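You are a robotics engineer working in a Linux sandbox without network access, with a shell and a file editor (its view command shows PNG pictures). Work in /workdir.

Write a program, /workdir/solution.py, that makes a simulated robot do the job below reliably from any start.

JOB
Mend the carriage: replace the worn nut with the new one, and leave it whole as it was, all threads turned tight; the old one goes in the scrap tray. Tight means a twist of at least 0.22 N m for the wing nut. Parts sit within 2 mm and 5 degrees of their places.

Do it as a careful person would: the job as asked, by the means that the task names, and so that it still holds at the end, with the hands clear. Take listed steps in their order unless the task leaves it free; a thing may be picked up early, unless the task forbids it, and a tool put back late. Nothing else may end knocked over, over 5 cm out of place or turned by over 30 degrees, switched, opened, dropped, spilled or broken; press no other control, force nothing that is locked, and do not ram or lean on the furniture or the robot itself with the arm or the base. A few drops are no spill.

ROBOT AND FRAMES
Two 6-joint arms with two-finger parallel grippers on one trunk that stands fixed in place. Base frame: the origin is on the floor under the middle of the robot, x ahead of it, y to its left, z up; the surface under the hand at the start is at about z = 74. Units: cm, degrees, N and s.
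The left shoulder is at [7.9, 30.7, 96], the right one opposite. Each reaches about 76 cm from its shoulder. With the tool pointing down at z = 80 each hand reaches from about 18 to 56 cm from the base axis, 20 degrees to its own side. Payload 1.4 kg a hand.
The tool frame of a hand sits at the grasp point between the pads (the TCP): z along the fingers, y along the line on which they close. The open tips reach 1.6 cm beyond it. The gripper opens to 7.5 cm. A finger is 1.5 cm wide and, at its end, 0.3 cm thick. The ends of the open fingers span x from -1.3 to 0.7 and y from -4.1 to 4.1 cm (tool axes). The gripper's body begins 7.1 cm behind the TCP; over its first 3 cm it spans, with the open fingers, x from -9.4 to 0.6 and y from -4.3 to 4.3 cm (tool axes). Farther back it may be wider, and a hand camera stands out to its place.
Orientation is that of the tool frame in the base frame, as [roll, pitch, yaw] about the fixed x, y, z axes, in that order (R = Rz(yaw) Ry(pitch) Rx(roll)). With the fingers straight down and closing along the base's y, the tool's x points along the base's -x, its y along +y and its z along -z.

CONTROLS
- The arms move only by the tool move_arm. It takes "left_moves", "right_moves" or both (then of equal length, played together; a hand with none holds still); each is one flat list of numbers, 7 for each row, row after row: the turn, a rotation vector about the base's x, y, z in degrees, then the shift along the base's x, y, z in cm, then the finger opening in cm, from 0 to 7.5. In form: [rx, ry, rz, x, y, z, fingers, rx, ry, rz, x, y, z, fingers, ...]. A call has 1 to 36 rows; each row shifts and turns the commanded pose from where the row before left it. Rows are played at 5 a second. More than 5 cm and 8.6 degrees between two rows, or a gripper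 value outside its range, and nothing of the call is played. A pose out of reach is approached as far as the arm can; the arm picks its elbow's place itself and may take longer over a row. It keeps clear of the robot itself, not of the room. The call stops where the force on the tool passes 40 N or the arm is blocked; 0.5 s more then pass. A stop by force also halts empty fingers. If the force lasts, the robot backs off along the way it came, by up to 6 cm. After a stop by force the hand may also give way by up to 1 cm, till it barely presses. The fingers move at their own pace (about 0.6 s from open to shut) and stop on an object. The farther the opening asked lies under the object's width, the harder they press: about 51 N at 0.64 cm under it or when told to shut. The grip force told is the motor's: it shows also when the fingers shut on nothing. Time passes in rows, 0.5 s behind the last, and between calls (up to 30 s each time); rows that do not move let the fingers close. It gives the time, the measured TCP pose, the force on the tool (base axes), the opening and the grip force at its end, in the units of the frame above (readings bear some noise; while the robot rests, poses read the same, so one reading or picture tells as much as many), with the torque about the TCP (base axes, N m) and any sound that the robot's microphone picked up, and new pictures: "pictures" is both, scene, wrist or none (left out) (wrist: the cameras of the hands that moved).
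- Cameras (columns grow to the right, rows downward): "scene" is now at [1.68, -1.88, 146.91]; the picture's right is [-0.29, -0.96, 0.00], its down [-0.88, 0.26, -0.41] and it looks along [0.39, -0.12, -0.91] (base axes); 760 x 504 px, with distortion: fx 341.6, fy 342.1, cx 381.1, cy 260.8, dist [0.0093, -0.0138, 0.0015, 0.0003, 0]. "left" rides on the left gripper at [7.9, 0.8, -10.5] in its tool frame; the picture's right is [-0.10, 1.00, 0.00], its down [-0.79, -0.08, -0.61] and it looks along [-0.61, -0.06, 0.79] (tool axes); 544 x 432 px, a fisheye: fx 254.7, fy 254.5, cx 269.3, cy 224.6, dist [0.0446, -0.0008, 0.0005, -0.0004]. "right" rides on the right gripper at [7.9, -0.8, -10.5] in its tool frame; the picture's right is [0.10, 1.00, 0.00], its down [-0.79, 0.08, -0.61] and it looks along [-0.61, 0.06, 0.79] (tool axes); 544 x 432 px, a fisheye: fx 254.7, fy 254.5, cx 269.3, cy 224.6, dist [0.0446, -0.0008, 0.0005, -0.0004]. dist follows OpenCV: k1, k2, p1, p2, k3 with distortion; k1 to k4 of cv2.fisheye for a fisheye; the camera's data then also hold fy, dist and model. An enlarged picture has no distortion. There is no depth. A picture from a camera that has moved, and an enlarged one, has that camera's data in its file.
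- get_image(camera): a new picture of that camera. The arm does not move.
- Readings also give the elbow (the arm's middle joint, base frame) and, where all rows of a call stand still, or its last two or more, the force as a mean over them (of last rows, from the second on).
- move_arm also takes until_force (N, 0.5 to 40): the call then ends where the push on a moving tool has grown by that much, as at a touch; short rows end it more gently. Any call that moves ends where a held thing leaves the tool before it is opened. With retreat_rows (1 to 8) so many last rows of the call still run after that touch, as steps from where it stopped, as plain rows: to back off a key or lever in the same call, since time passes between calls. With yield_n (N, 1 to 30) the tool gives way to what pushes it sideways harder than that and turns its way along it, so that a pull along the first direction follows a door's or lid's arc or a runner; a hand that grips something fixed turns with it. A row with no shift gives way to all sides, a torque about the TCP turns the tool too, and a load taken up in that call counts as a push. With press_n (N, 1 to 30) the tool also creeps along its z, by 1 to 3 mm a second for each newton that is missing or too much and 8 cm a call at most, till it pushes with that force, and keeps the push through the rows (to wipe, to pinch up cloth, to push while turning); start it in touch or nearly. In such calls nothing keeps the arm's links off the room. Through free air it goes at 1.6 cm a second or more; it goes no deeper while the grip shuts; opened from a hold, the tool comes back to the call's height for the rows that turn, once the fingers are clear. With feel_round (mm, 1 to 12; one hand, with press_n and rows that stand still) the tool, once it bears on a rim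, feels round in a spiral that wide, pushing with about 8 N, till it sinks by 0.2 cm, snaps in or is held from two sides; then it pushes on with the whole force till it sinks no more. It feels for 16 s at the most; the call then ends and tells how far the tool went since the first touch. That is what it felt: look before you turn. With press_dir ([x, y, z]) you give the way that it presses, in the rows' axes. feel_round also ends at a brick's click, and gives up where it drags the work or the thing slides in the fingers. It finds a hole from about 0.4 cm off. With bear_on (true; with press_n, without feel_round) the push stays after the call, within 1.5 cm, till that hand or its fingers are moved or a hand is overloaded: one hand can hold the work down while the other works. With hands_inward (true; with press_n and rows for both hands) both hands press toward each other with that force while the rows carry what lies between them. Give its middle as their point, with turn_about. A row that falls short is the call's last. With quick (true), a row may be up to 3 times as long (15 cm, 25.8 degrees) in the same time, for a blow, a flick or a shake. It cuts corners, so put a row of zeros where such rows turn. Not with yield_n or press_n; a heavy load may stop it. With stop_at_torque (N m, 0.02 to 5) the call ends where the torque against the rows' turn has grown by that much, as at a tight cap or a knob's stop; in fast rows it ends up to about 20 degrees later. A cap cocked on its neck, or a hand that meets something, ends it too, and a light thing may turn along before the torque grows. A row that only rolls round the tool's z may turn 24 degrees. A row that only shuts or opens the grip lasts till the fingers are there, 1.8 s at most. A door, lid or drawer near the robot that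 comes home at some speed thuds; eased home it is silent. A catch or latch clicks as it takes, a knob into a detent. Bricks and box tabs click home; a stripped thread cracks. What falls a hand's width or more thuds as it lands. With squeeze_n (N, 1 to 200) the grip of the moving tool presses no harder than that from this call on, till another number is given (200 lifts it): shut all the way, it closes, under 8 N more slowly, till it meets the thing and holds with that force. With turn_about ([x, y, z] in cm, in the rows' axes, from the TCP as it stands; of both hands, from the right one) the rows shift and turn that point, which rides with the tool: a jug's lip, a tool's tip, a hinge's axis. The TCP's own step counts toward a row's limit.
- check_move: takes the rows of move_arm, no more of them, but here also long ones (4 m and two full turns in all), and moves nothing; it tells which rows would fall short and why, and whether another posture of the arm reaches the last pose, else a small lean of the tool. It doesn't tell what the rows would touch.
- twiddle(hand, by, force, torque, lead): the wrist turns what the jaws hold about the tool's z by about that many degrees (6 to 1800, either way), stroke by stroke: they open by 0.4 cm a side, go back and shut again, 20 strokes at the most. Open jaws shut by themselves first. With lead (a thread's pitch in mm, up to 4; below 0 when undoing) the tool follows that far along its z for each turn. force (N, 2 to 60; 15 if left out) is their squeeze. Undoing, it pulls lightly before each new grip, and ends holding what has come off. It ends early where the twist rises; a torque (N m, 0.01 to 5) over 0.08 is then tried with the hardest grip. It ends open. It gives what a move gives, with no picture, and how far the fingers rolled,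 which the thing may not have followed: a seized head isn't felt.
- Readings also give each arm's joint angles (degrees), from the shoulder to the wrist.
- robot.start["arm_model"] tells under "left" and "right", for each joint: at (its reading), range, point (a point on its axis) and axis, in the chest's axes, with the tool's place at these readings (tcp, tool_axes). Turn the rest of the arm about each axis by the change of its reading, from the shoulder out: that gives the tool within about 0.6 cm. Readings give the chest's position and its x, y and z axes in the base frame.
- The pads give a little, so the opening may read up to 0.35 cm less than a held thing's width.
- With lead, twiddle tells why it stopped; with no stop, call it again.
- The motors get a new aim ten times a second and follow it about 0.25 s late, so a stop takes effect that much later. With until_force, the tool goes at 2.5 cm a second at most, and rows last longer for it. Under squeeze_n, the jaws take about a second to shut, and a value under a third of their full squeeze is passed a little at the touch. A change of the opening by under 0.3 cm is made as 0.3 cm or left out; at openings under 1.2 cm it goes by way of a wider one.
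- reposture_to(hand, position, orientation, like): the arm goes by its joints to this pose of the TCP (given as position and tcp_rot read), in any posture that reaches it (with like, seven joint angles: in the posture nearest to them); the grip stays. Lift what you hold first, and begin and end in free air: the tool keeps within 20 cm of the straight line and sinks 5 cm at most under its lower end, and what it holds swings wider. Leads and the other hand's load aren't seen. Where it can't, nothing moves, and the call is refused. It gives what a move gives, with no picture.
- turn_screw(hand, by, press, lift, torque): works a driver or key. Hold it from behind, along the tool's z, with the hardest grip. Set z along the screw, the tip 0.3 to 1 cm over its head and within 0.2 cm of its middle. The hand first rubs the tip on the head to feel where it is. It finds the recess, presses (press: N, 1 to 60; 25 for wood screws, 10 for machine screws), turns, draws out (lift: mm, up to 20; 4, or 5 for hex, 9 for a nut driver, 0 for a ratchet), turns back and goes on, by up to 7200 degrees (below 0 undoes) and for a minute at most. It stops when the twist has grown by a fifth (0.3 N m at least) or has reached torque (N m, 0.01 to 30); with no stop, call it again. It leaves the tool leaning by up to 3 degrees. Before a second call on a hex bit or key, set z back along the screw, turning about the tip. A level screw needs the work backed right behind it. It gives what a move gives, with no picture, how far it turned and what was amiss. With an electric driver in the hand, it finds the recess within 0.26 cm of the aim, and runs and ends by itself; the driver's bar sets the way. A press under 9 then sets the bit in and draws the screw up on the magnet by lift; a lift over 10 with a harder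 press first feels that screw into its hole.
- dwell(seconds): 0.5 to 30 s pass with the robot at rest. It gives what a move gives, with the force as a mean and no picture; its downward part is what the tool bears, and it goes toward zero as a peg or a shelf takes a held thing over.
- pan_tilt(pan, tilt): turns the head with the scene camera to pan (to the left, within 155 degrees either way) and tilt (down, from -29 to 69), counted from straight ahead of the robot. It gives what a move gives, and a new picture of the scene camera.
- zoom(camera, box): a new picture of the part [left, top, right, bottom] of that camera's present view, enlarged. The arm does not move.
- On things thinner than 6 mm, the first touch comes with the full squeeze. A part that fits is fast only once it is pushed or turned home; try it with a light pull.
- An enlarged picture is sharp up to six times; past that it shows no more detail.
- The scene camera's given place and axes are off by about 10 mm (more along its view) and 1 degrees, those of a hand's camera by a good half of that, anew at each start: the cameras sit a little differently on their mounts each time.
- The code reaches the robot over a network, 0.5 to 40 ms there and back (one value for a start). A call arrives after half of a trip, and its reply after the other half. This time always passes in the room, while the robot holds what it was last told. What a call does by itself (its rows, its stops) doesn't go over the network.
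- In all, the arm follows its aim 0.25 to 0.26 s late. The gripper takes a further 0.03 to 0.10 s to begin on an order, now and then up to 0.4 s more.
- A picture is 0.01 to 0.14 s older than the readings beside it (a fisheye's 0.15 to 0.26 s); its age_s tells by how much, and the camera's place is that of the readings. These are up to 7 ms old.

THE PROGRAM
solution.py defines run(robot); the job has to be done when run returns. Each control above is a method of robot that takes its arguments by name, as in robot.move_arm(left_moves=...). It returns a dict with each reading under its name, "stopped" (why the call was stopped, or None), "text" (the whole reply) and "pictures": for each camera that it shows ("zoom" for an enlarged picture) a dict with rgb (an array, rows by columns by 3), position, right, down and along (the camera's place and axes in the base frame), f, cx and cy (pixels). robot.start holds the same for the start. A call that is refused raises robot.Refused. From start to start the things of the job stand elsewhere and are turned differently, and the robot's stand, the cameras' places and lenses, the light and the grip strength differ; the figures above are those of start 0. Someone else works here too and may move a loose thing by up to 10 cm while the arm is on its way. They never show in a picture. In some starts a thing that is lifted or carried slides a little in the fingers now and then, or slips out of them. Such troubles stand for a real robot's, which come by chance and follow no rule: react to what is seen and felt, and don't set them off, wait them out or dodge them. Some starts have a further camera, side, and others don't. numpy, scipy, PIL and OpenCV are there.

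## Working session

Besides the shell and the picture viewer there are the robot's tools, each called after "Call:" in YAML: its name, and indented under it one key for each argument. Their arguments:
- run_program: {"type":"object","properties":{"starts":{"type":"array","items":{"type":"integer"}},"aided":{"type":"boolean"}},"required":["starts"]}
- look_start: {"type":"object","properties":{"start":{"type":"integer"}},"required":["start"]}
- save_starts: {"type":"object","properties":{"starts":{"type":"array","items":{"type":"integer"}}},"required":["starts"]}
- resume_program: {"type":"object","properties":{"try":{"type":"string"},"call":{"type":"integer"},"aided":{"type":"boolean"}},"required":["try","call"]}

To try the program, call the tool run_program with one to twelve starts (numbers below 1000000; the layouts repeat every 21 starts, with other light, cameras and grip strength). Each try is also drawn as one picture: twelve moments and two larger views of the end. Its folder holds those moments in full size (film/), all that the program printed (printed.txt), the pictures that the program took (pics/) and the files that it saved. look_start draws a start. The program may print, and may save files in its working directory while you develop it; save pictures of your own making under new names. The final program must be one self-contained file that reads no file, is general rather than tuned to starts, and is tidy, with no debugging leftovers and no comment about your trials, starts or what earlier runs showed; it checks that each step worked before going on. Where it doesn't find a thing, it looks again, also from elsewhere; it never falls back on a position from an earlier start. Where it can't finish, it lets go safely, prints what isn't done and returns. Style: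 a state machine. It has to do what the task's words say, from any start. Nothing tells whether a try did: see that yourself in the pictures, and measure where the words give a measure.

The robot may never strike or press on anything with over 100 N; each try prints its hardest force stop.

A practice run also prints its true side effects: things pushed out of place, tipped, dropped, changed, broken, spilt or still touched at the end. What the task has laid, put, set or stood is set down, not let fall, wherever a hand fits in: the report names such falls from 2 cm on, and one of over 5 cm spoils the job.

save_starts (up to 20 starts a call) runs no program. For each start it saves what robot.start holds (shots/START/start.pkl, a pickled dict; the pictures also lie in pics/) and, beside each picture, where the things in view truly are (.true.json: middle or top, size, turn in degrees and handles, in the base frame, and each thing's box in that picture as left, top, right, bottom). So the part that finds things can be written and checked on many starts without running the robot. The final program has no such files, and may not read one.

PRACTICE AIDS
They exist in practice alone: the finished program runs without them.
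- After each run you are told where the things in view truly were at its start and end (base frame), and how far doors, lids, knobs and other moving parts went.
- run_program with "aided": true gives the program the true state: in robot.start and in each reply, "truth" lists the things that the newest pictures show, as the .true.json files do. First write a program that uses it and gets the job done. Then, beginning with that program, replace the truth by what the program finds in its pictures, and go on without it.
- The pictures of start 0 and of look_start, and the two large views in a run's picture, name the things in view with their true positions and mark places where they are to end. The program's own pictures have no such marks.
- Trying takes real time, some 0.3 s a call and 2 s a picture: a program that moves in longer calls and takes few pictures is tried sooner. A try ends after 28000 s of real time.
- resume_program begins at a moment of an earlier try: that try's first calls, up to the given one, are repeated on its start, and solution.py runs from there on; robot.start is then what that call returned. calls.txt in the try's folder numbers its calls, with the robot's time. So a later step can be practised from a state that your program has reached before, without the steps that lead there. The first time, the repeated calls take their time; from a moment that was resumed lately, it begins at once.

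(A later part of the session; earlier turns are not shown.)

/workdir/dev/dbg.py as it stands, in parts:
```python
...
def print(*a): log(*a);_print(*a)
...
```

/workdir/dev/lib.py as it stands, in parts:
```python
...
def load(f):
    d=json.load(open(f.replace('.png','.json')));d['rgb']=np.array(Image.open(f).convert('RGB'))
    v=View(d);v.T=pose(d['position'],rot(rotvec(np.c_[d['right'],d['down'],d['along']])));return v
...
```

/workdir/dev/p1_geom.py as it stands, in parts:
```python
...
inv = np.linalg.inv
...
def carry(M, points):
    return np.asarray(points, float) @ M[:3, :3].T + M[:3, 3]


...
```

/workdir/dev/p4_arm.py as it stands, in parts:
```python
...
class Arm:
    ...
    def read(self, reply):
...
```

View /workdir/pics/last2.png

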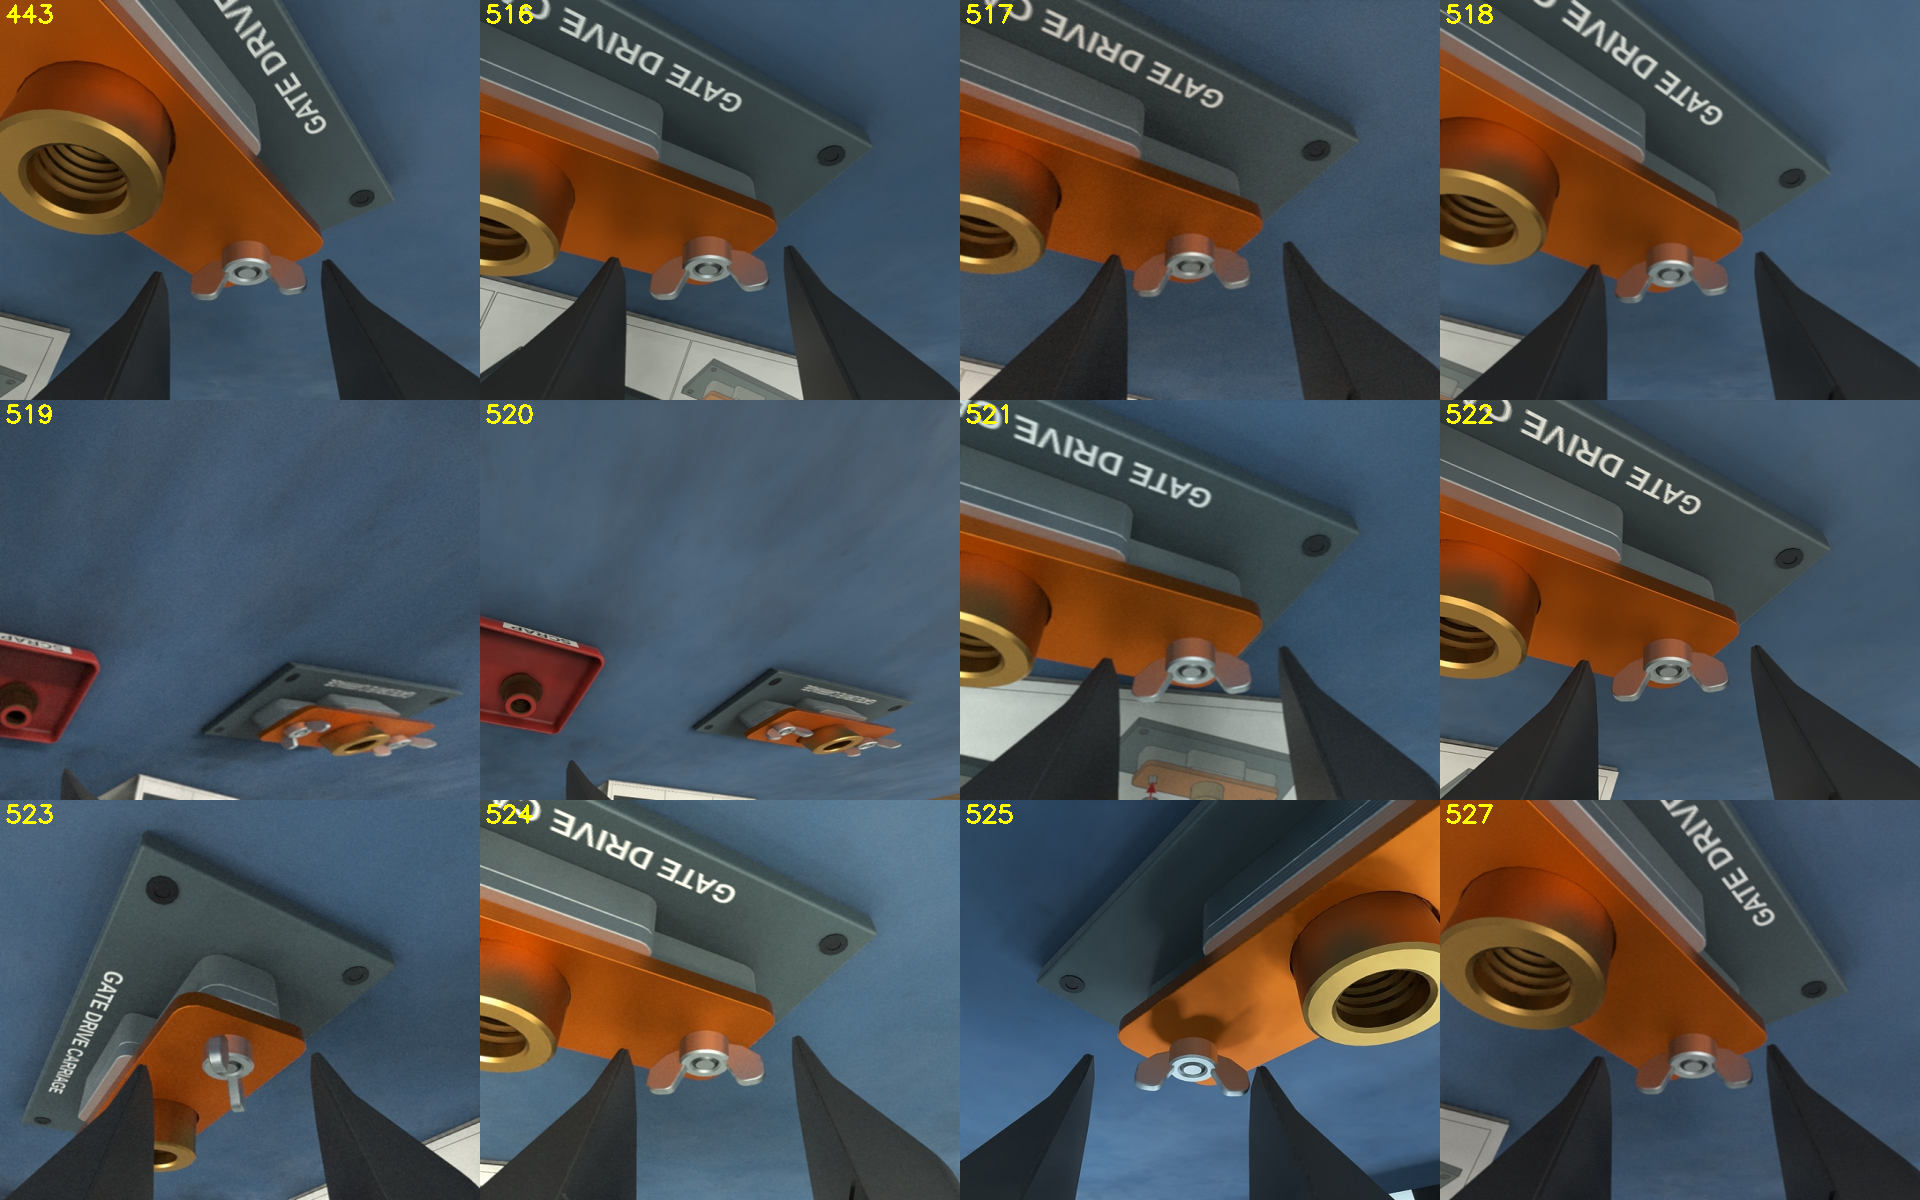

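Call:
run_program:
  starts: [528,529,530,531,532,533,534,535,536,537,538,539]

```text
start 528: the program ran to its end; ended at 1422 s after 992 calls; force stops 0; side effects: none; picture: runs/077_start528/film.png
truly, at the start (base frame, cm): new nut middle [52.7, 20.8, 76.0], turned -151.0 degrees; keeper plate middle [48.5, -3.0, 78.4], turned -90.0 degrees; wing nut middle [48.5, 3.4, 79.9], turned -90.0 degrees; wing nut middle [48.5, -9.4, 79.9], turned -90.0 degrees; worn nut middle [48.5, -3.0, 79.2], turned -90.0 degrees; scrap tray top [51.0, -39.0, 74.4], turned -93.0 degrees; scrap tray middle [51.0, -39.0, 75.4], turned -93.0 degrees
truly, at the end (base frame, cm): new nut middle [48.5, -3.0, 79.2], turned -90.0 degrees; keeper plate middle [48.6, -3.0, 78.4], turned -90.0 degrees; wing nut middle [48.5, 3.4, 79.9], turned -85.0 degrees; wing nut middle [48.5, -9.4, 79.9], turned 165.0 degrees; worn nut middle [51.6, -39.1, 76.4], turned -133.0 degrees; scrap tray top [51.0, -39.0, 74.4], turned -93.0 degrees; scrap tray middle [51.0, -39.0, 75.4], turned -93.0 degrees
take_off_plate: the right arm was stopped: stopped in row 3 (right hand): the held thing left the tool; the commanded pose is now the measured one
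recover: the keeper plate slipped out of the fingers

start 529: the program ran to its end; ended at 1376 s after 948 calls; force stops 0; side effects: none; picture: runs/077_start529/film.png
truly, at the start (base frame, cm): new nut middle [34.4, 23.9, 76.0], turned -9.0 degrees; keeper plate middle [48.5, 12.0, 78.4], turned -90.0 degrees; wing nut middle [48.5, 18.4, 79.9], turned -90.0 degrees; wing nut middle [48.5, 5.6, 79.9], turned -90.0 degrees; worn nut middle [48.5, 12.0, 79.2], turned -90.0 degrees; scrap tray top [51.0, -24.0, 74.4], turned -93.0 degrees; scrap tray middle [51.0, -24.0, 75.4], turned -93.0 degrees; leaflet middle [70.8, 26.0, 87.3], turned -89.0 degrees
truly, at the end (base frame, cm): new nut middle [48.5, 12.0, 79.2], turned -91.0 degrees; keeper plate middle [48.4, 12.0, 78.4], turned -90.0 degrees; wing nut middle [48.5, 18.4, 79.9], turned -49.0 degrees; wing nut middle [48.5, 5.6, 79.9], turned -61.0 degrees; worn nut middle [52.3, -23.9, 76.4], turned -126.0 degrees; scrap tray top [51.0, -24.0, 74.4], turned -93.0 degrees; scrap tray middle [51.0, -24.0, 75.4], turned -93.0 degrees; leaflet middle [70.8, 26.0, 87.3], turned -89.0 degrees

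start 530: the program ran to its end; ended at 1428 s after 1021 calls; force stops 0; side effects: none; picture: runs/077_start530/film.png
truly, at the start (base frame, cm): new nut middle [51.8, 33.1, 76.0], turned -32.0 degrees; keeper plate middle [48.5, 2.0, 78.4], turned -90.0 degrees; wing nut middle [48.5, 8.4, 79.9], turned -90.0 degrees; wing nut middle [48.5, -4.4, 79.9], turned -90.0 degrees; worn nut middle [48.5, 2.0, 79.2], turned -90.0 degrees; scrap tray top [51.0, -34.0, 74.4], turned -93.0 degrees; scrap tray middle [51.0, -34.0, 75.4], turned -93.0 degrees
truly, at the end (base frame, cm): new nut middle [48.5, 2.0, 79.2], turned -90.0 degrees; keeper plate middle [48.5, 2.0, 78.4], turned -90.0 degrees; wing nut middle [48.5, 8.4, 79.9], turned -51.0 degrees; wing nut middle [48.5, -4.4, 79.9], turned 162.0 degrees; worn nut middle [51.6, -34.1, 76.4], turned -127.0 degrees; scrap tray top [51.0, -34.0, 74.4], turned -93.0 degrees; scrap tray middle [51.0, -34.0, 75.4], turned -93.0 degrees

start 531: the program ran to its end; ended at 1332 s after 963 calls; force stops 0; side effects: none; picture: runs/077_start531/film.png
truly, at the start (base frame, cm): new nut middle [61.5, 14.6, 76.0], turned -122.0 degrees; keeper plate middle [48.5, 12.0, 78.4], turned -90.0 degrees; wing nut middle [48.5, 18.4, 79.9], turned -90.0 degrees; wing nut middle [48.5, 5.6, 79.9], turned -90.0 degrees; worn nut middle [48.5, 12.0, 79.2], turned -90.0 degrees; scrap tray top [51.0, -24.0, 74.4], turned -93.0 degrees; scrap tray middle [51.0, -24.0, 75.4], turned -93.0 degrees
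truly, at the end (base frame, cm): new nut middle [48.5, 12.0, 79.2], turned -91.0 degrees; keeper plate middle [48.5, 12.0, 78.4], turned -90.0 degrees; wing nut middle [48.5, 18.4, 79.9], turned -46.0 degrees; wing nut middle [48.5, 5.6, 79.9], turned -61.0 degrees; worn nut middle [51.9, -24.0, 76.4], turned -115.0 degrees; scrap tray top [51.0, -24.0, 74.4], turned -93.0 degrees; scrap tray middle [51.0, -24.0, 75.4], turned -93.0 degrees

start 532: the program ran to its end; ended at 1424 s after 985 calls; force stops 0; side effects: none; picture: runs/077_start532/film.png
truly, at the start (base frame, cm): new nut middle [51.3, 31.3, 76.0], turned 41.0 degrees; keeper plate middle [48.5, 12.0, 78.4], turned -90.0 degrees; wing nut middle [48.5, 18.4, 79.9], turned -90.0 degrees; wing nut middle [48.5, 5.6, 79.9], turned -90.0 degrees; worn nut middle [48.5, 12.0, 79.2], turned -90.0 degrees; scrap tray top [51.0, -24.0, 74.4], turned -93.0 degrees; scrap tray middle [51.0, -24.0, 75.4], turned -93.0 degrees
truly, at the end (base frame, cm): new nut middle [48.5, 12.0, 79.2], turned 90.0 degrees; keeper plate middle [48.6, 12.0, 78.4], turned -90.0 degrees; wing nut middle [48.5, 18.4, 79.9], turned -46.0 degrees; wing nut middle [48.5, 5.6, 79.9], turned -69.0 degrees; worn nut middle [52.1, -24.1, 76.4], turned -128.0 degrees; scrap tray top [51.1, -24.0, 74.4], turned -93.0 degrees; scrap tray middle [51.1, -24.0, 75.4], turned -93.0 degrees

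start 533: the program ran to its end; ended at 1366 s after 932 calls; force stops 0; side effects: none; picture: runs/077_start533/film.png
truly, at the start (base frame, cm): new nut middle [43.2, 28.9, 76.0], turned -153.0 degrees; keeper plate middle [48.5, 2.0, 78.4], turned -90.0 degrees; wing nut middle [48.5, 8.4, 79.9], turned -90.0 degrees; wing nut middle [48.5, -4.4, 79.9], turned -90.0 degrees; worn nut middle [48.5, 2.0, 79.2], turned -90.0 degrees; scrap tray top [51.0, -34.0, 74.4], turned -93.0 degrees; scrap tray middle [51.0, -34.0, 75.4], turned -93.0 degrees
truly, at the end (base frame, cm): new nut middle [48.5, 2.0, 79.2], turned -90.0 degrees; keeper plate middle [48.5, 2.0, 78.4], turned -90.0 degrees; wing nut middle [48.5, 8.4, 79.9], turned -51.0 degrees; wing nut middle [48.5, -4.4, 79.9], turned 158.0 degrees; worn nut middle [51.5, -34.0, 76.4], turned -118.0 degrees; scrap tray top [51.0, -34.0, 74.4], turned -93.0 degrees; scrap tray middle [51.0, -34.0, 75.4], turned -93.0 degrees

start 534: the program ran to its end; ended at 1502 s after 1063 calls; force stops 0; side effects: none; picture: runs/077_start534/film.png
truly, at the start (base frame, cm): new nut middle [40.8, 19.6, 76.0], turned 40.0 degrees; keeper plate middle [53.5, 17.0, 78.4], turned -90.0 degrees; wing nut middle [53.5, 23.4, 79.9], turned -90.0 degrees; wing nut middle [53.5, 10.6, 79.9], turned -90.0 degrees; worn nut middle [53.5, 17.0, 79.2], turned -90.0 degrees; scrap tray top [56.0, -19.0, 74.4], turned -93.0 degrees; scrap tray middle [56.0, -19.0, 75.4], turned -93.0 degrees
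truly, at the end (base frame, cm): new nut middle [53.4, 17.1, 79.2], turned 90.0 degrees; keeper plate middle [53.4, 17.1, 78.4], turned -90.0 degrees; wing nut middle [53.5, 23.4, 79.9], turned -42.0 degrees; wing nut middle [53.5, 10.6, 79.9], turned -57.0 degrees; worn nut middle [56.3, -19.1, 76.4], turned -137.0 degrees; scrap tray top [56.0, -19.0, 74.4], turned -93.0 degrees; scrap tray middle [56.0, -19.0, 75.4], turned -93.0 degrees
scrap_worn_nut: the right arm was stopped: stopped in row 7 (right hand): the held thing left the tool; the commanded pose is now the measured one
recover: the worn nut slipped out of the fingers

start 535: the program ran to its end; ended at 1432 s after 1033 calls; force stops 0; side effects: none; picture: runs/077_start535/film.png
truly, at the start (base frame, cm): new nut middle [34.6, 28.8, 76.0], turned 73.0 degrees; keeper plate middle [48.5, 12.0, 78.4], turned -90.0 degrees; wing nut middle [48.5, 18.4, 79.9], turned -90.0 degrees; wing nut middle [48.5, 5.6, 79.9], turned -90.0 degrees; worn nut middle [48.5, 12.0, 79.2], turned -90.0 degrees; scrap tray top [51.0, -24.0, 74.4], turned -93.0 degrees; scrap tray middle [51.0, -24.0, 75.4], turned -93.0 degrees
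truly, at the end (base frame, cm): new nut middle [48.5, 12.0, 79.2], turned 90.0 degrees; keeper plate middle [48.5, 12.0, 78.4], turned -90.0 degrees; wing nut middle [48.5, 18.4, 79.9], turned -52.0 degrees; wing nut middle [48.5, 5.6, 79.9], turned -65.0 degrees; worn nut middle [52.1, -24.2, 76.4], turned -132.0 degrees; scrap tray top [51.0, -24.0, 74.4], turned -93.0 degrees; scrap tray middle [51.0, -24.0, 75.4], turned -93.0 degrees

start 536: the program ran to its end; ended at 1612 s after 1168 calls; force stops 0; side effects: none; picture: runs/077_start536/film.png
truly, at the start (base frame, cm): new nut middle [34.2, 20.6, 76.0], turned 153.0 degrees; keeper plate middle [53.5, 17.0, 78.4], turned -90.0 degrees; wing nut middle [53.5, 23.4, 79.9], turned -90.0 degrees; wing nut middle [53.5, 10.6, 79.9], turned -90.0 degrees; worn nut middle [53.5, 17.0, 79.2], turned -90.0 degrees; scrap tray top [56.0, -19.0, 74.4], turned -93.0 degrees; scrap tray middle [56.0, -19.0, 75.4], turned -93.0 degrees
truly, at the end (base frame, cm): new nut middle [53.4, 17.0, 79.2], turned 90.0 degrees; keeper plate middle [53.5, 17.0, 78.4], turned -90.0 degrees; wing nut middle [53.5, 23.4, 79.9], turned -46.0 degrees; wing nut middle [53.5, 10.6, 79.9], turned -58.0 degrees; worn nut middle [56.3, -18.9, 76.4], turned -154.0 degrees; scrap tray top [56.0, -19.0, 74.4], turned -93.0 degrees; scrap tray middle [56.0, -19.0, 75.4], turned -93.0 degrees

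start 537: the program ran to its end; ended at 1367 s after 935 calls; force stops 0; side effects: none; picture: runs/077_start537/film.png
truly, at the start (base frame, cm): new nut middle [28.2, 19.8, 76.0], turned 6.0 degrees; keeper plate middle [48.5, 12.0, 78.4], turned -90.0 degrees; wing nut middle [48.5, 18.4, 79.9], turned -90.0 degrees; wing nut middle [48.5, 5.6, 79.9], turned -90.0 degrees; worn nut middle [48.5, 12.0, 79.2], turned -90.0 degrees; scrap tray top [51.0, -24.0, 74.4], turned -93.0 degrees; scrap tray middle [51.0, -24.0, 75.4], turned -93.0 degrees; leaflet middle [71.7, 18.2, 87.3], turned -97.0 degrees
truly, at the end (base frame, cm): new nut middle [48.5, 12.0, 79.2], turned 88.0 degrees; keeper plate middle [48.5, 12.1, 78.4], turned -90.0 degrees; wing nut middle [48.5, 18.4, 79.9], turned -45.0 degrees; wing nut middle [48.5, 5.6, 79.9], turned -66.0 degrees; worn nut middle [51.7, -24.0, 76.4], turned -117.0 degrees; scrap tray top [51.0, -24.0, 74.4], turned -93.0 degrees; scrap tray middle [51.0, -24.0, 75.4], turned -93.0 degrees
put_on_wing_nuts: the wing nut is not where it was

start 538: the program ran to its end; ended at 1326 s after 903 calls; force stops 0; side effects: none; picture: runs/077_start538/film.png
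truly, at the start (base frame, cm): new nut middle [58.5, 35.0, 76.0], turned -6.0 degrees; keeper plate middle [48.5, 2.0, 78.4], turned -90.0 degrees; wing nut middle [48.5, 8.4, 79.9], turned -90.0 degrees; wing nut middle [48.5, -4.4, 79.9], turned -90.0 degrees; worn nut middle [48.5, 2.0, 79.2], turned -90.0 degrees; scrap tray top [51.0, -34.0, 74.4], turned -93.0 degrees; scrap tray middle [51.0, -34.0, 75.4], turned -93.0 degrees
truly, at the end (base frame, cm): new nut middle [48.5, 2.0, 79.2], turned -90.0 degrees; keeper plate middle [48.6, 2.0, 78.4], turned -90.0 degrees; wing nut middle [48.5, 8.4, 79.9], turned -45.0 degrees; wing nut middle [48.5, -4.4, 79.9], turned 159.0 degrees; worn nut middle [51.6, -34.2, 76.4], turned -136.0 degrees; scrap tray top [51.0, -34.0, 74.4], turned -93.0 degrees; scrap tray middle [51.0, -34.0, 75.4], turned -93.0 degrees
take_off_plate: the left arm was stopped: stopped in row 11 (left hand): the held thing left the tool; the commanded pose is now the measured one
recover: the keeper plate slipped out of the fingers
seat_new_nut: the new nut is not where it was

start 539: the program ran to its end; ended at 1346 s after 923 calls; force stops 0; side effects: none; picture: runs/077_start539/film.png
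truly, at the start (base frame, cm): new nut middle [47.1, 25.3, 76.0], turned -157.0 degrees; keeper plate middle [48.5, 2.0, 78.4], turned -90.0 degrees; wing nut middle [48.5, 8.4, 79.9], turned -90.0 degrees; wing nut middle [48.5, -4.4, 79.9], turned -90.0 degrees; worn nut middle [48.5, 2.0, 79.2], turned -90.0 degrees; scrap tray top [51.0, -34.0, 74.4], turned -93.0 degrees; scrap tray middle [51.0, -34.0, 75.4], turned -93.0 degrees
truly, at the end (base frame, cm): new nut middle [48.5, 2.0, 79.2], turned -90.0 degrees; keeper plate middle [48.6, 2.0, 78.4], turned -90.0 degrees; wing nut middle [48.5, 8.4, 79.9], turned -47.0 degrees; wing nut middle [48.5, -4.4, 79.9], turned 161.0 degrees; worn nut middle [51.5, -34.1, 76.4], turned -123.0 degrees; scrap tray top [51.0, -34.0, 74.4], turned -93.0 degrees; scrap tray middle [51.0, -34.0, 75.4], turned -93.0 degrees
```

```bash
cd /workdir/runs; ls 077_start528; ls 077_start528/pics | sed -n 100,110p; grep -n -i "left the tool\|stopped" 077_start528/calls.txt | head; sed -n 1,5p 077_start528/calls.txt | cut -c1-300
```

```text
calls.txt
film
film.png
pics
printed.txt
solution.py
153_zoom.png
163_zoom.json
163_zoom.png
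174_zoom.json
174_zoom.png
183_zoom.json
183_zoom.png
184_right.json
184_right.png
187_zoom.json
187_zoom.png
1 2.6 s move_arm
2 5.5 s move_arm
3 6.5 s dwell
4 6.5 s zoom
5 6.7 s get_image
```

```bash
cd /workdir/runs; cat > /tmp/strip.py <<'E'
import glob,os,cv2,numpy as np,sys
rows=[]
for d in sys.argv[1:]:
    fs=sorted(glob.glob(d+'/pics/*.png'),key=lambda f:int(os.path.basename(f).split('_')[0]))
    fs=[f for f in fs if not os.path.basename(f).startswith('000')]
    full=[(i,os.path.basename(f)) for i,f in enumerate(fs) if 'zoom' not in f]
    print(d,[b for i,b in full])
E
python3 /tmp/strip.py 075_start504 076_start523 077_start528 075_start505 077_start538 067_start422
```

```text
075_start504 ['006_left.png', '023_right.png', '035_right.png', '042_right.png', '046_right.png', '052_left.png', '056_left.png', '059_left.png', '187_right.png', '335_right.png', '384_right.png', '405_right.png', '431_right.png', '476_right.png', '518_right.png', '561_right.png', '615_right.png', '672_right.png', '881_right.png']
076_start523 ['006_left.png', '023_right.png', '035_right.png', '041_right.png', '045_right.png', '051_left.png', '054_left.png', '058_left.png', '196_right.png', '350_left.png', '398_right.png', '408_right.png', '429_right.png', '471_right.png', '511_left.png', '567_right.png', '625_right.png', '852_left.png']
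077_start528 ['006_left.png', '023_right.png', '035_right.png', '041_right.png', '046_right.png', '052_left.png', '055_left.png', '059_left.png', '184_right.png', '342_left.png', '391_right.png', '412_right.png', '453_right.png', '492_left.png', '599_right.png', '660_right.png', '861_left.png']
075_start505 ['006_left.png', '023_right.png', '035_right.png', '041_right.png', '046_right.png', '052_left.png', '055_left.png', '059_left.png', '187_right.png', '428_right.png', '480_right.png', '522_right.png', '564_left.png', '617_right.png', '625_right.png', '646_right.png', '704_right.png', '920_right.png']
077_start538 ['006_left.png', '023_right.png', '034_right.png', '040_right.png', '043_right.png', '049_left.png', '054_left.png', '057_left.png', '194_right.png', '336_left.png', '379_left.png', '387_left.png', '414_right.png', '452_left.png', '470_left.png', '523_right.png', '581_right.png', '794_left.png']
067_start422 ['006_left.png', '023_right.png', '034_right.png', '040_right.png', '045_right.png', '051_left.png', '055_left.png', '058_left.png', '192_right.png', '339_left.png', '385_right.png', '403_left.png', '430_right.png', '469_left.png', '522_right.png', '584_right.png', '795_left.png']
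```

```bash
cd /workdir/runs; cat > /tmp/strip.py <<'E'
import glob,os,cv2,numpy as np,sys
rows=[]
for a in sys.argv[1:]:
    d,n=a.split(':');n=int(n)
    fs=sorted(glob.glob(d+'/pics/*.png'),key=lambda f:int(os.path.basename(f).split('_')[0]))
    i=[k for k,f in enumerate(fs) if int(os.path.basename(f).split('_')[0])==n][0]
    ims=[]
    for f in fs[i-4:i+2]:
        im=cv2.resize(cv2.imread(f),(320,300),interpolation=cv2.INTER_AREA);cv2.putText(im,d[-3:]+' '+os.path.basename(f)[:-4],(5,20),0,.6,(0,255,255),2);ims.append(im)
    rows.append(np.hstack(ims))
cv2.imwrite('../pics/strip.png',np.vstack(rows))
E
python3 /tmp/strip.py 075_start504:384 076_start523:398 077_start528:391 067_start422:385
```

```text
(no output)
```

View /workdir/pics/strip.png

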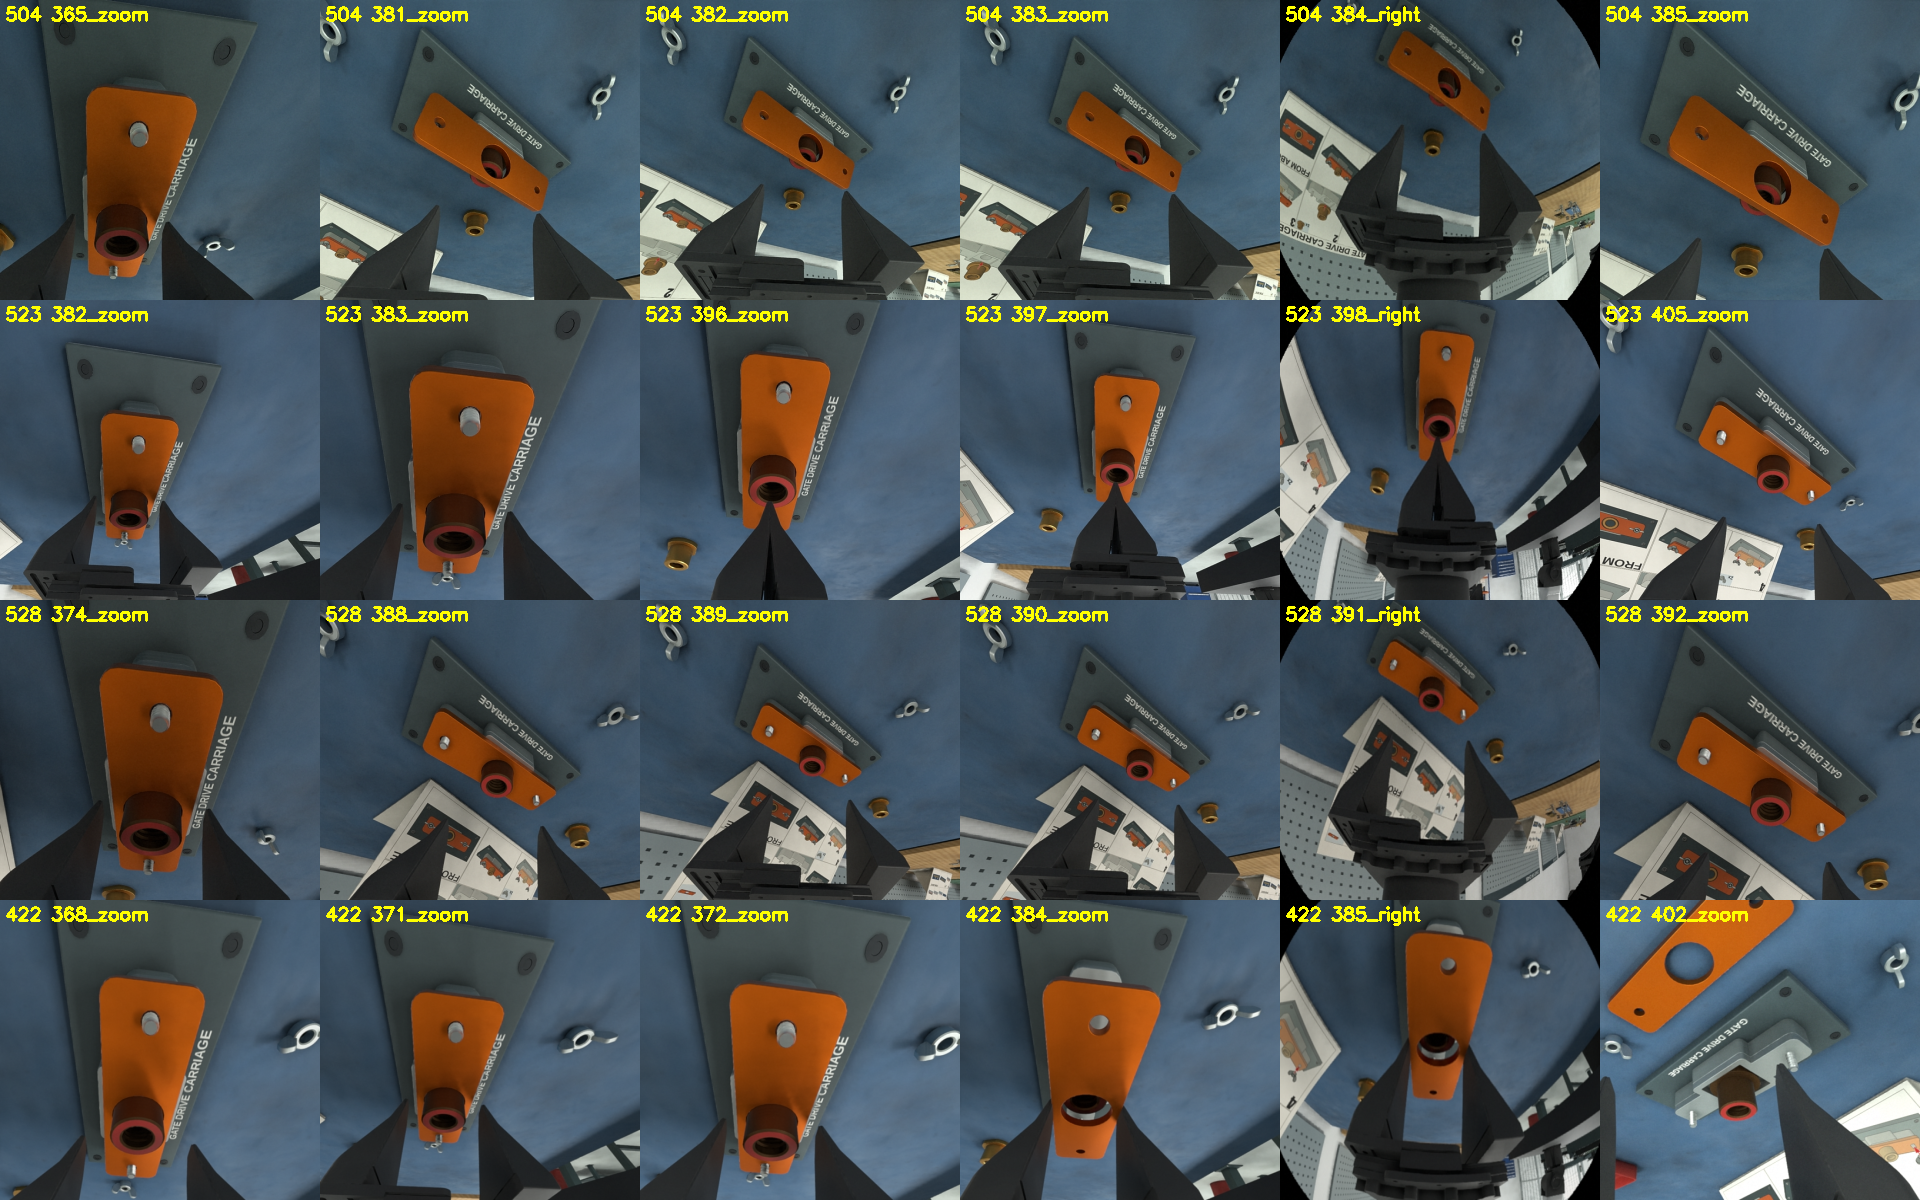

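```bash
cd /workdir/runs; for d in 0[3-7]*; do r=${d:0:3}; case $r in 061|062|063|064|065|066|073|074) continue;; esac; s=${d#*start}; s=${s%%_*}; if grep -q "held thing left\|slipped" $d/printed.txt 2>/dev/null; then echo "$d L$((s%21)) $(grep "held thing left\|slipped" $d/printed.txt | sed 's/the . arm was stopped: //; s/the [a-z]* arm was stopped: //; s/; the commanded.*//; s/: the held thing left the tool//' | head -3 | tr '\n' '|' | cut -c1-190)"; fi; done; ls -d 0[3-7]* | grep -v "^06[1-6]\|^07[34]" | wc -l
```

```text
030_start107 L2 put_on_plate: stopped in row 11 (right hand)|recover: the keeper plate slipped out of the fingers|
030_start117 L12 seat_new_nut: stopped in row 8 (left hand)|recover: the new nut slipped out of the fingers|
030_start118 L13 take_off_wing_nuts: stopped in row 6 (left hand)|recover: the wing nut slipped out of the fingers|
030_start17 L17 seat_new_nut: stopped in row 11 (left hand)|recover: the new nut slipped out of the fingers|
031_start135 L9 take_off_plate: stopped in row 10 (left hand)|recover: the keeper plate slipped out of the fingers|
032_start189 L0 take_off_plate: stopped in row 3 (right hand)|recover: the keeper plate slipped out of the fingers|
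032_start204 L15 seat_new_nut: stopped in row 9 (left hand)|recover: the new nut slipped out of the fingers|seat_new_nut: stopped in row 10 (left hand)|
041_start192 L3   setback stopped in row 5 (left hand)|recover: the keeper plate slipped out of the fingers|
042_start192 L3   setback stopped in row 5 (right hand)|recover: the keeper plate slipped out of the fingers|
043_start195 L6 put_on_plate: stopped in row 9 (left hand)|recover: the keeper plate slipped out of the fingers|
043_start210 L0 take_off_plate: stopped in row 11 (right hand)|recover: the keeper plate slipped out of the fingers|
043_start214 L4 take_off_plate: stopped in row 3 (left hand)|recover: the keeper plate slipped out of the fingers|
044_start225 L15 FAILED 1 331 stopped in row 6 (right hand)|
048_start215 L5 FAIL 0 new 16 stopped in row 6 (left hand)|
049_start215 L5 FAIL 0 new 16 stopped in row 5 (left hand)|
051_start215 L5 FAIL 0 18 stopped in row 4 (left hand)|recover: the new nut slipped out of the fingers|
060_start400 L1 take_off_plate: stopped in row 4 (right hand)|recover: the keeper plate slipped out of the fingers|put_on_plate: stopped in row 7 (right hand)|
060_start414 L15 scrap_worn_nut: stopped in row 7 (right hand)|recover: the worn nut slipped out of the fingers|
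067_start422 L2 take_off_plate: stopped in row 12 (right hand)|recover: the keeper plate slipped out of the fingers|
068_start434 L14 scrap_worn_nut: stopped in row 5 (right hand)|recover: the worn nut slipped out of the fingers|
069_start454 L13 put_on_plate: stopped in row 7 (left hand)|recover: the keeper plate slipped out of the fingers|
075_start504 L0 take_off_plate: stopped in row 3 (right hand)|recover: the keeper plate slipped out of the fingers|
075_start505 L1 put_on_plate: stopped in row 4 (right hand)|recover: the keeper plate slipped out of the fingers|
075_start513 L9 scrap_worn_nut: stopped in row 7 (right hand)|recover: the worn nut slipped out of the fingers|
076_start522 L18 take_off_wing_nuts: stopped in row 10 (left hand)|recover: the wing nut slipped out of the fingers|
076_start523 L19 take_off_plate: stopped in row 1 (right hand)|recover: the keeper plate slipped out of the fingers|
077_start528 L3 take_off_plate: stopped in row 3 (right hand)|recover: the keeper plate slipped out of the fingers|
077_start534 L9 scrap_worn_nut: stopped in row 7 (right hand)|recover: the worn nut slipped out of the fingers|
077_start538 L13 take_off_plate: stopped in row 11 (left hand)|recover: the keeper plate slipped out of the fingers|
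205
```

```bash
cd /workdir/dev; cat > t52.py <<'E'
import os,sys
exec(open('lib.py').read())
rows=[]
for d in sorted(glob.glob('/workdir/runs/0[3-6]*')):
    run=int(os.path.basename(d)[:3])
    if run in(61,62,63,64,65,66,41,42) or not os.path.exists(d+'/sights.pkl'): continue
    st=int(d.split('start')[1].split('_')[0])
    try: S=pickle.load(open(d+'/sights.pkl','rb'))
    except Exception: continue
    last=-99
    for s in S:
        if s['thing']==2 and s['held'] and s['share'] and s['share']>.75:
            off=s['mount']@s['M'];tips=carry(inv(off),np.array([(.6,0,1.6),(-.4,0,1.6)]))
            lean=np.degrees(np.arccos(-inv(off)[2,2]))
            if s['n']-last>14 or s['side']!=side: rows.append((run,st,s['side'],s['n'],lean,tips[:,2].min(),tips[0,1],s['width'],(s['hand']@off)[2,3]))
            last,side=s['n'],s['side']
for side in('left','right'):
    for hi in(0,1):
        r=np.array([x[4:] for x in rows if x[2]==side and (x[8]>77)==hi])
        print(side,'off seat' if hi else 'off table',len(r),'lean,tipz,y,width,z: mean',r.mean(0),'sd',r.std(0),'tipz max',np.sort(r[:,1])[-5:])
for x in rows:
    if x[1] in(107,189,210,135,195,214,454) or x[2]=='right' and x[0]>=54: print(x[:4],np.array(x[4:]))
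E
python3 t52.py
```

```text
left off table 61 lean,tipz,y,width,z: mean [13.42  0.15  0.35  4.89 74.81] sd [3.2  0.05 0.69 0.15 0.16] tipz max [0.22 0.22 0.23 0.23 0.3 ]
left off seat 109 lean,tipz,y,width,z: mean [13.08  0.18  0.44  4.86 79.97] sd [2.5  0.09 0.12 0.02 1.95] tipz max [0.38 0.38 0.49 0.5  0.56]
right off table 22 lean,tipz,y,width,z: mean [12.25  0.13 -0.43  4.87 74.81] sd [1.24 0.05 0.07 0.01 0.13] tipz max [0.16 0.18 0.23 0.24 0.28]
right off seat 39 lean,tipz,y,width,z: mean [12.01  0.17 -0.46  4.87 80.05] sd [0.96 0.1  0.08 0.01 1.88] tipz max [0.3  0.33 0.35 0.37 0.52]
(30, 107, 'right', 296) [12.93  0.17 -0.37  4.87 81.74]
(30, 107, 'right', 494) [11.83  0.11 -0.43  4.87 75.14]
(30, 107, 'left', 521) [17.71  0.15  0.43  4.87 74.6 ]
(30, 107, 'left', 561) [17.42  0.17  0.44  4.87 78.04]
(31, 135, 'left', 375) [11.86  0.27  0.43  4.85 81.82]
(31, 135, 'left', 529) [17.91  0.12  0.57  4.85 74.8 ]
(31, 135, 'left', 562) [17.81  0.13  0.58  4.85 78.05]
(32, 189, 'right', 354) [11.69  0.1  -0.44  4.88 81.75]
(32, 189, 'right', 487) [11.85  0.08 -0.42  4.88 74.9 ]
(32, 189, 'right', 521) [11.57  0.1  -0.43  4.88 78.02]
(43, 195, 'left', 349) [11.96  0.28  0.45  4.86 81.62]
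(43, 195, 'left', 484) [12.27  0.21  0.45  4.86 74.96]
(43, 195, 'left', 511) [12.11  0.23  0.53  4.86 75.63]
(43, 195, 'left', 549) [11.72  0.15  0.49  4.86 74.79]
(43, 195, 'left', 584) [11.49  0.19  0.5   4.86 78.  ]
(43, 210, 'right', 343) [12.05  0.1  -0.58  4.89 81.99]
(43, 210, 'right', 467) [11.97  0.24 -0.41  4.86 74.92]
(43, 210, 'right', 502) [11.64  0.25 -0.42  4.86 78.01]
(43, 214, 'left', 374) [12.71  0.14  0.42  4.88 81.55]
(43, 214, 'left', 516) [12.47  0.19  0.28  4.88 74.82]
(43, 214, 'left', 551) [12.6   0.21  0.28  4.88 77.93]
(54, 315, 'right', 345) [12.34  0.1  -0.49  4.88 81.68]
(54, 315, 'right', 483) [11.99  0.1  -0.57  4.88 74.61]
(54, 315, 'right', 518) [11.95  0.12 -0.56  4.88 78.02]
(54, 317, 'right', 348) [12.34  0.27 -0.43  4.88 81.83]
(54, 317, 'right', 487) [12.17  0.28 -0.43  4.84 74.89]
(54, 317, 'right', 527) [12.08  0.3  -0.43  4.84 78.03]
(54, 334, 'right', 364) [12.09  0.35 -0.38  4.85 81.66]
(54, 334, 'right', 513) [11.84  0.11 -0.55  4.88 74.63]
(54, 334, 'right', 549) [11.54  0.11 -0.55  4.88 78.03]
(58, 337, 'right', 403) [11.87  0.07 -0.51  4.9  81.66]
(58, 337, 'right', 533) [12.08  0.08 -0.43  4.9  74.83]
(58, 337, 'right', 568) [11.72  0.08 -0.43  4.9  78.04]
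(58, 339, 'right', 336) [12.27  0.13 -0.39  4.87 81.69]
(58, 339, 'right', 486) [12.25  0.16 -0.46  4.87 74.91]
(58, 339, 'right', 523) [12.12  0.17 -0.45  4.87 78.02]
(69, 443, 'right', 344) [12.15  0.26 -0.4   4.86 81.85]
(69, 454, 'left', 333) [12.33  0.18  0.4   4.86 81.83]
(69, 454, 'left', 469) [11.76  0.2   0.44  4.86 74.75]
(69, 454, 'left', 494) [30.11  0.3  -4.89  6.07 74.68]
(69, 454, 'left', 533) [11.88  0.11  0.52  4.88 74.8 ]
(69, 454, 'left', 568) [11.84  0.12  0.53  4.88 78.01]
(69, 460, 'right', 340) [12.18  0.09 -0.4   4.87 81.78]
(69, 460, 'right', 475) [11.98  0.1  -0.46  4.87 74.72]
(69, 460, 'right', 512) [11.82  0.12 -0.46  4.87 78.01]
(69, 462, 'right', 324) [12.21  0.16 -0.51  4.89 81.58]
(69, 462, 'right', 457) [17.91  0.09 -0.41  4.84 74.62]
(69, 462, 'right', 493) [17.33  0.1  -0.41  4.84 78.04]
(69, 463, 'right', 428) [11.94  0.33 -0.64  4.85 81.63]
(69, 463, 'right', 567) [11.94  0.12 -0.37  4.88 74.89]
```

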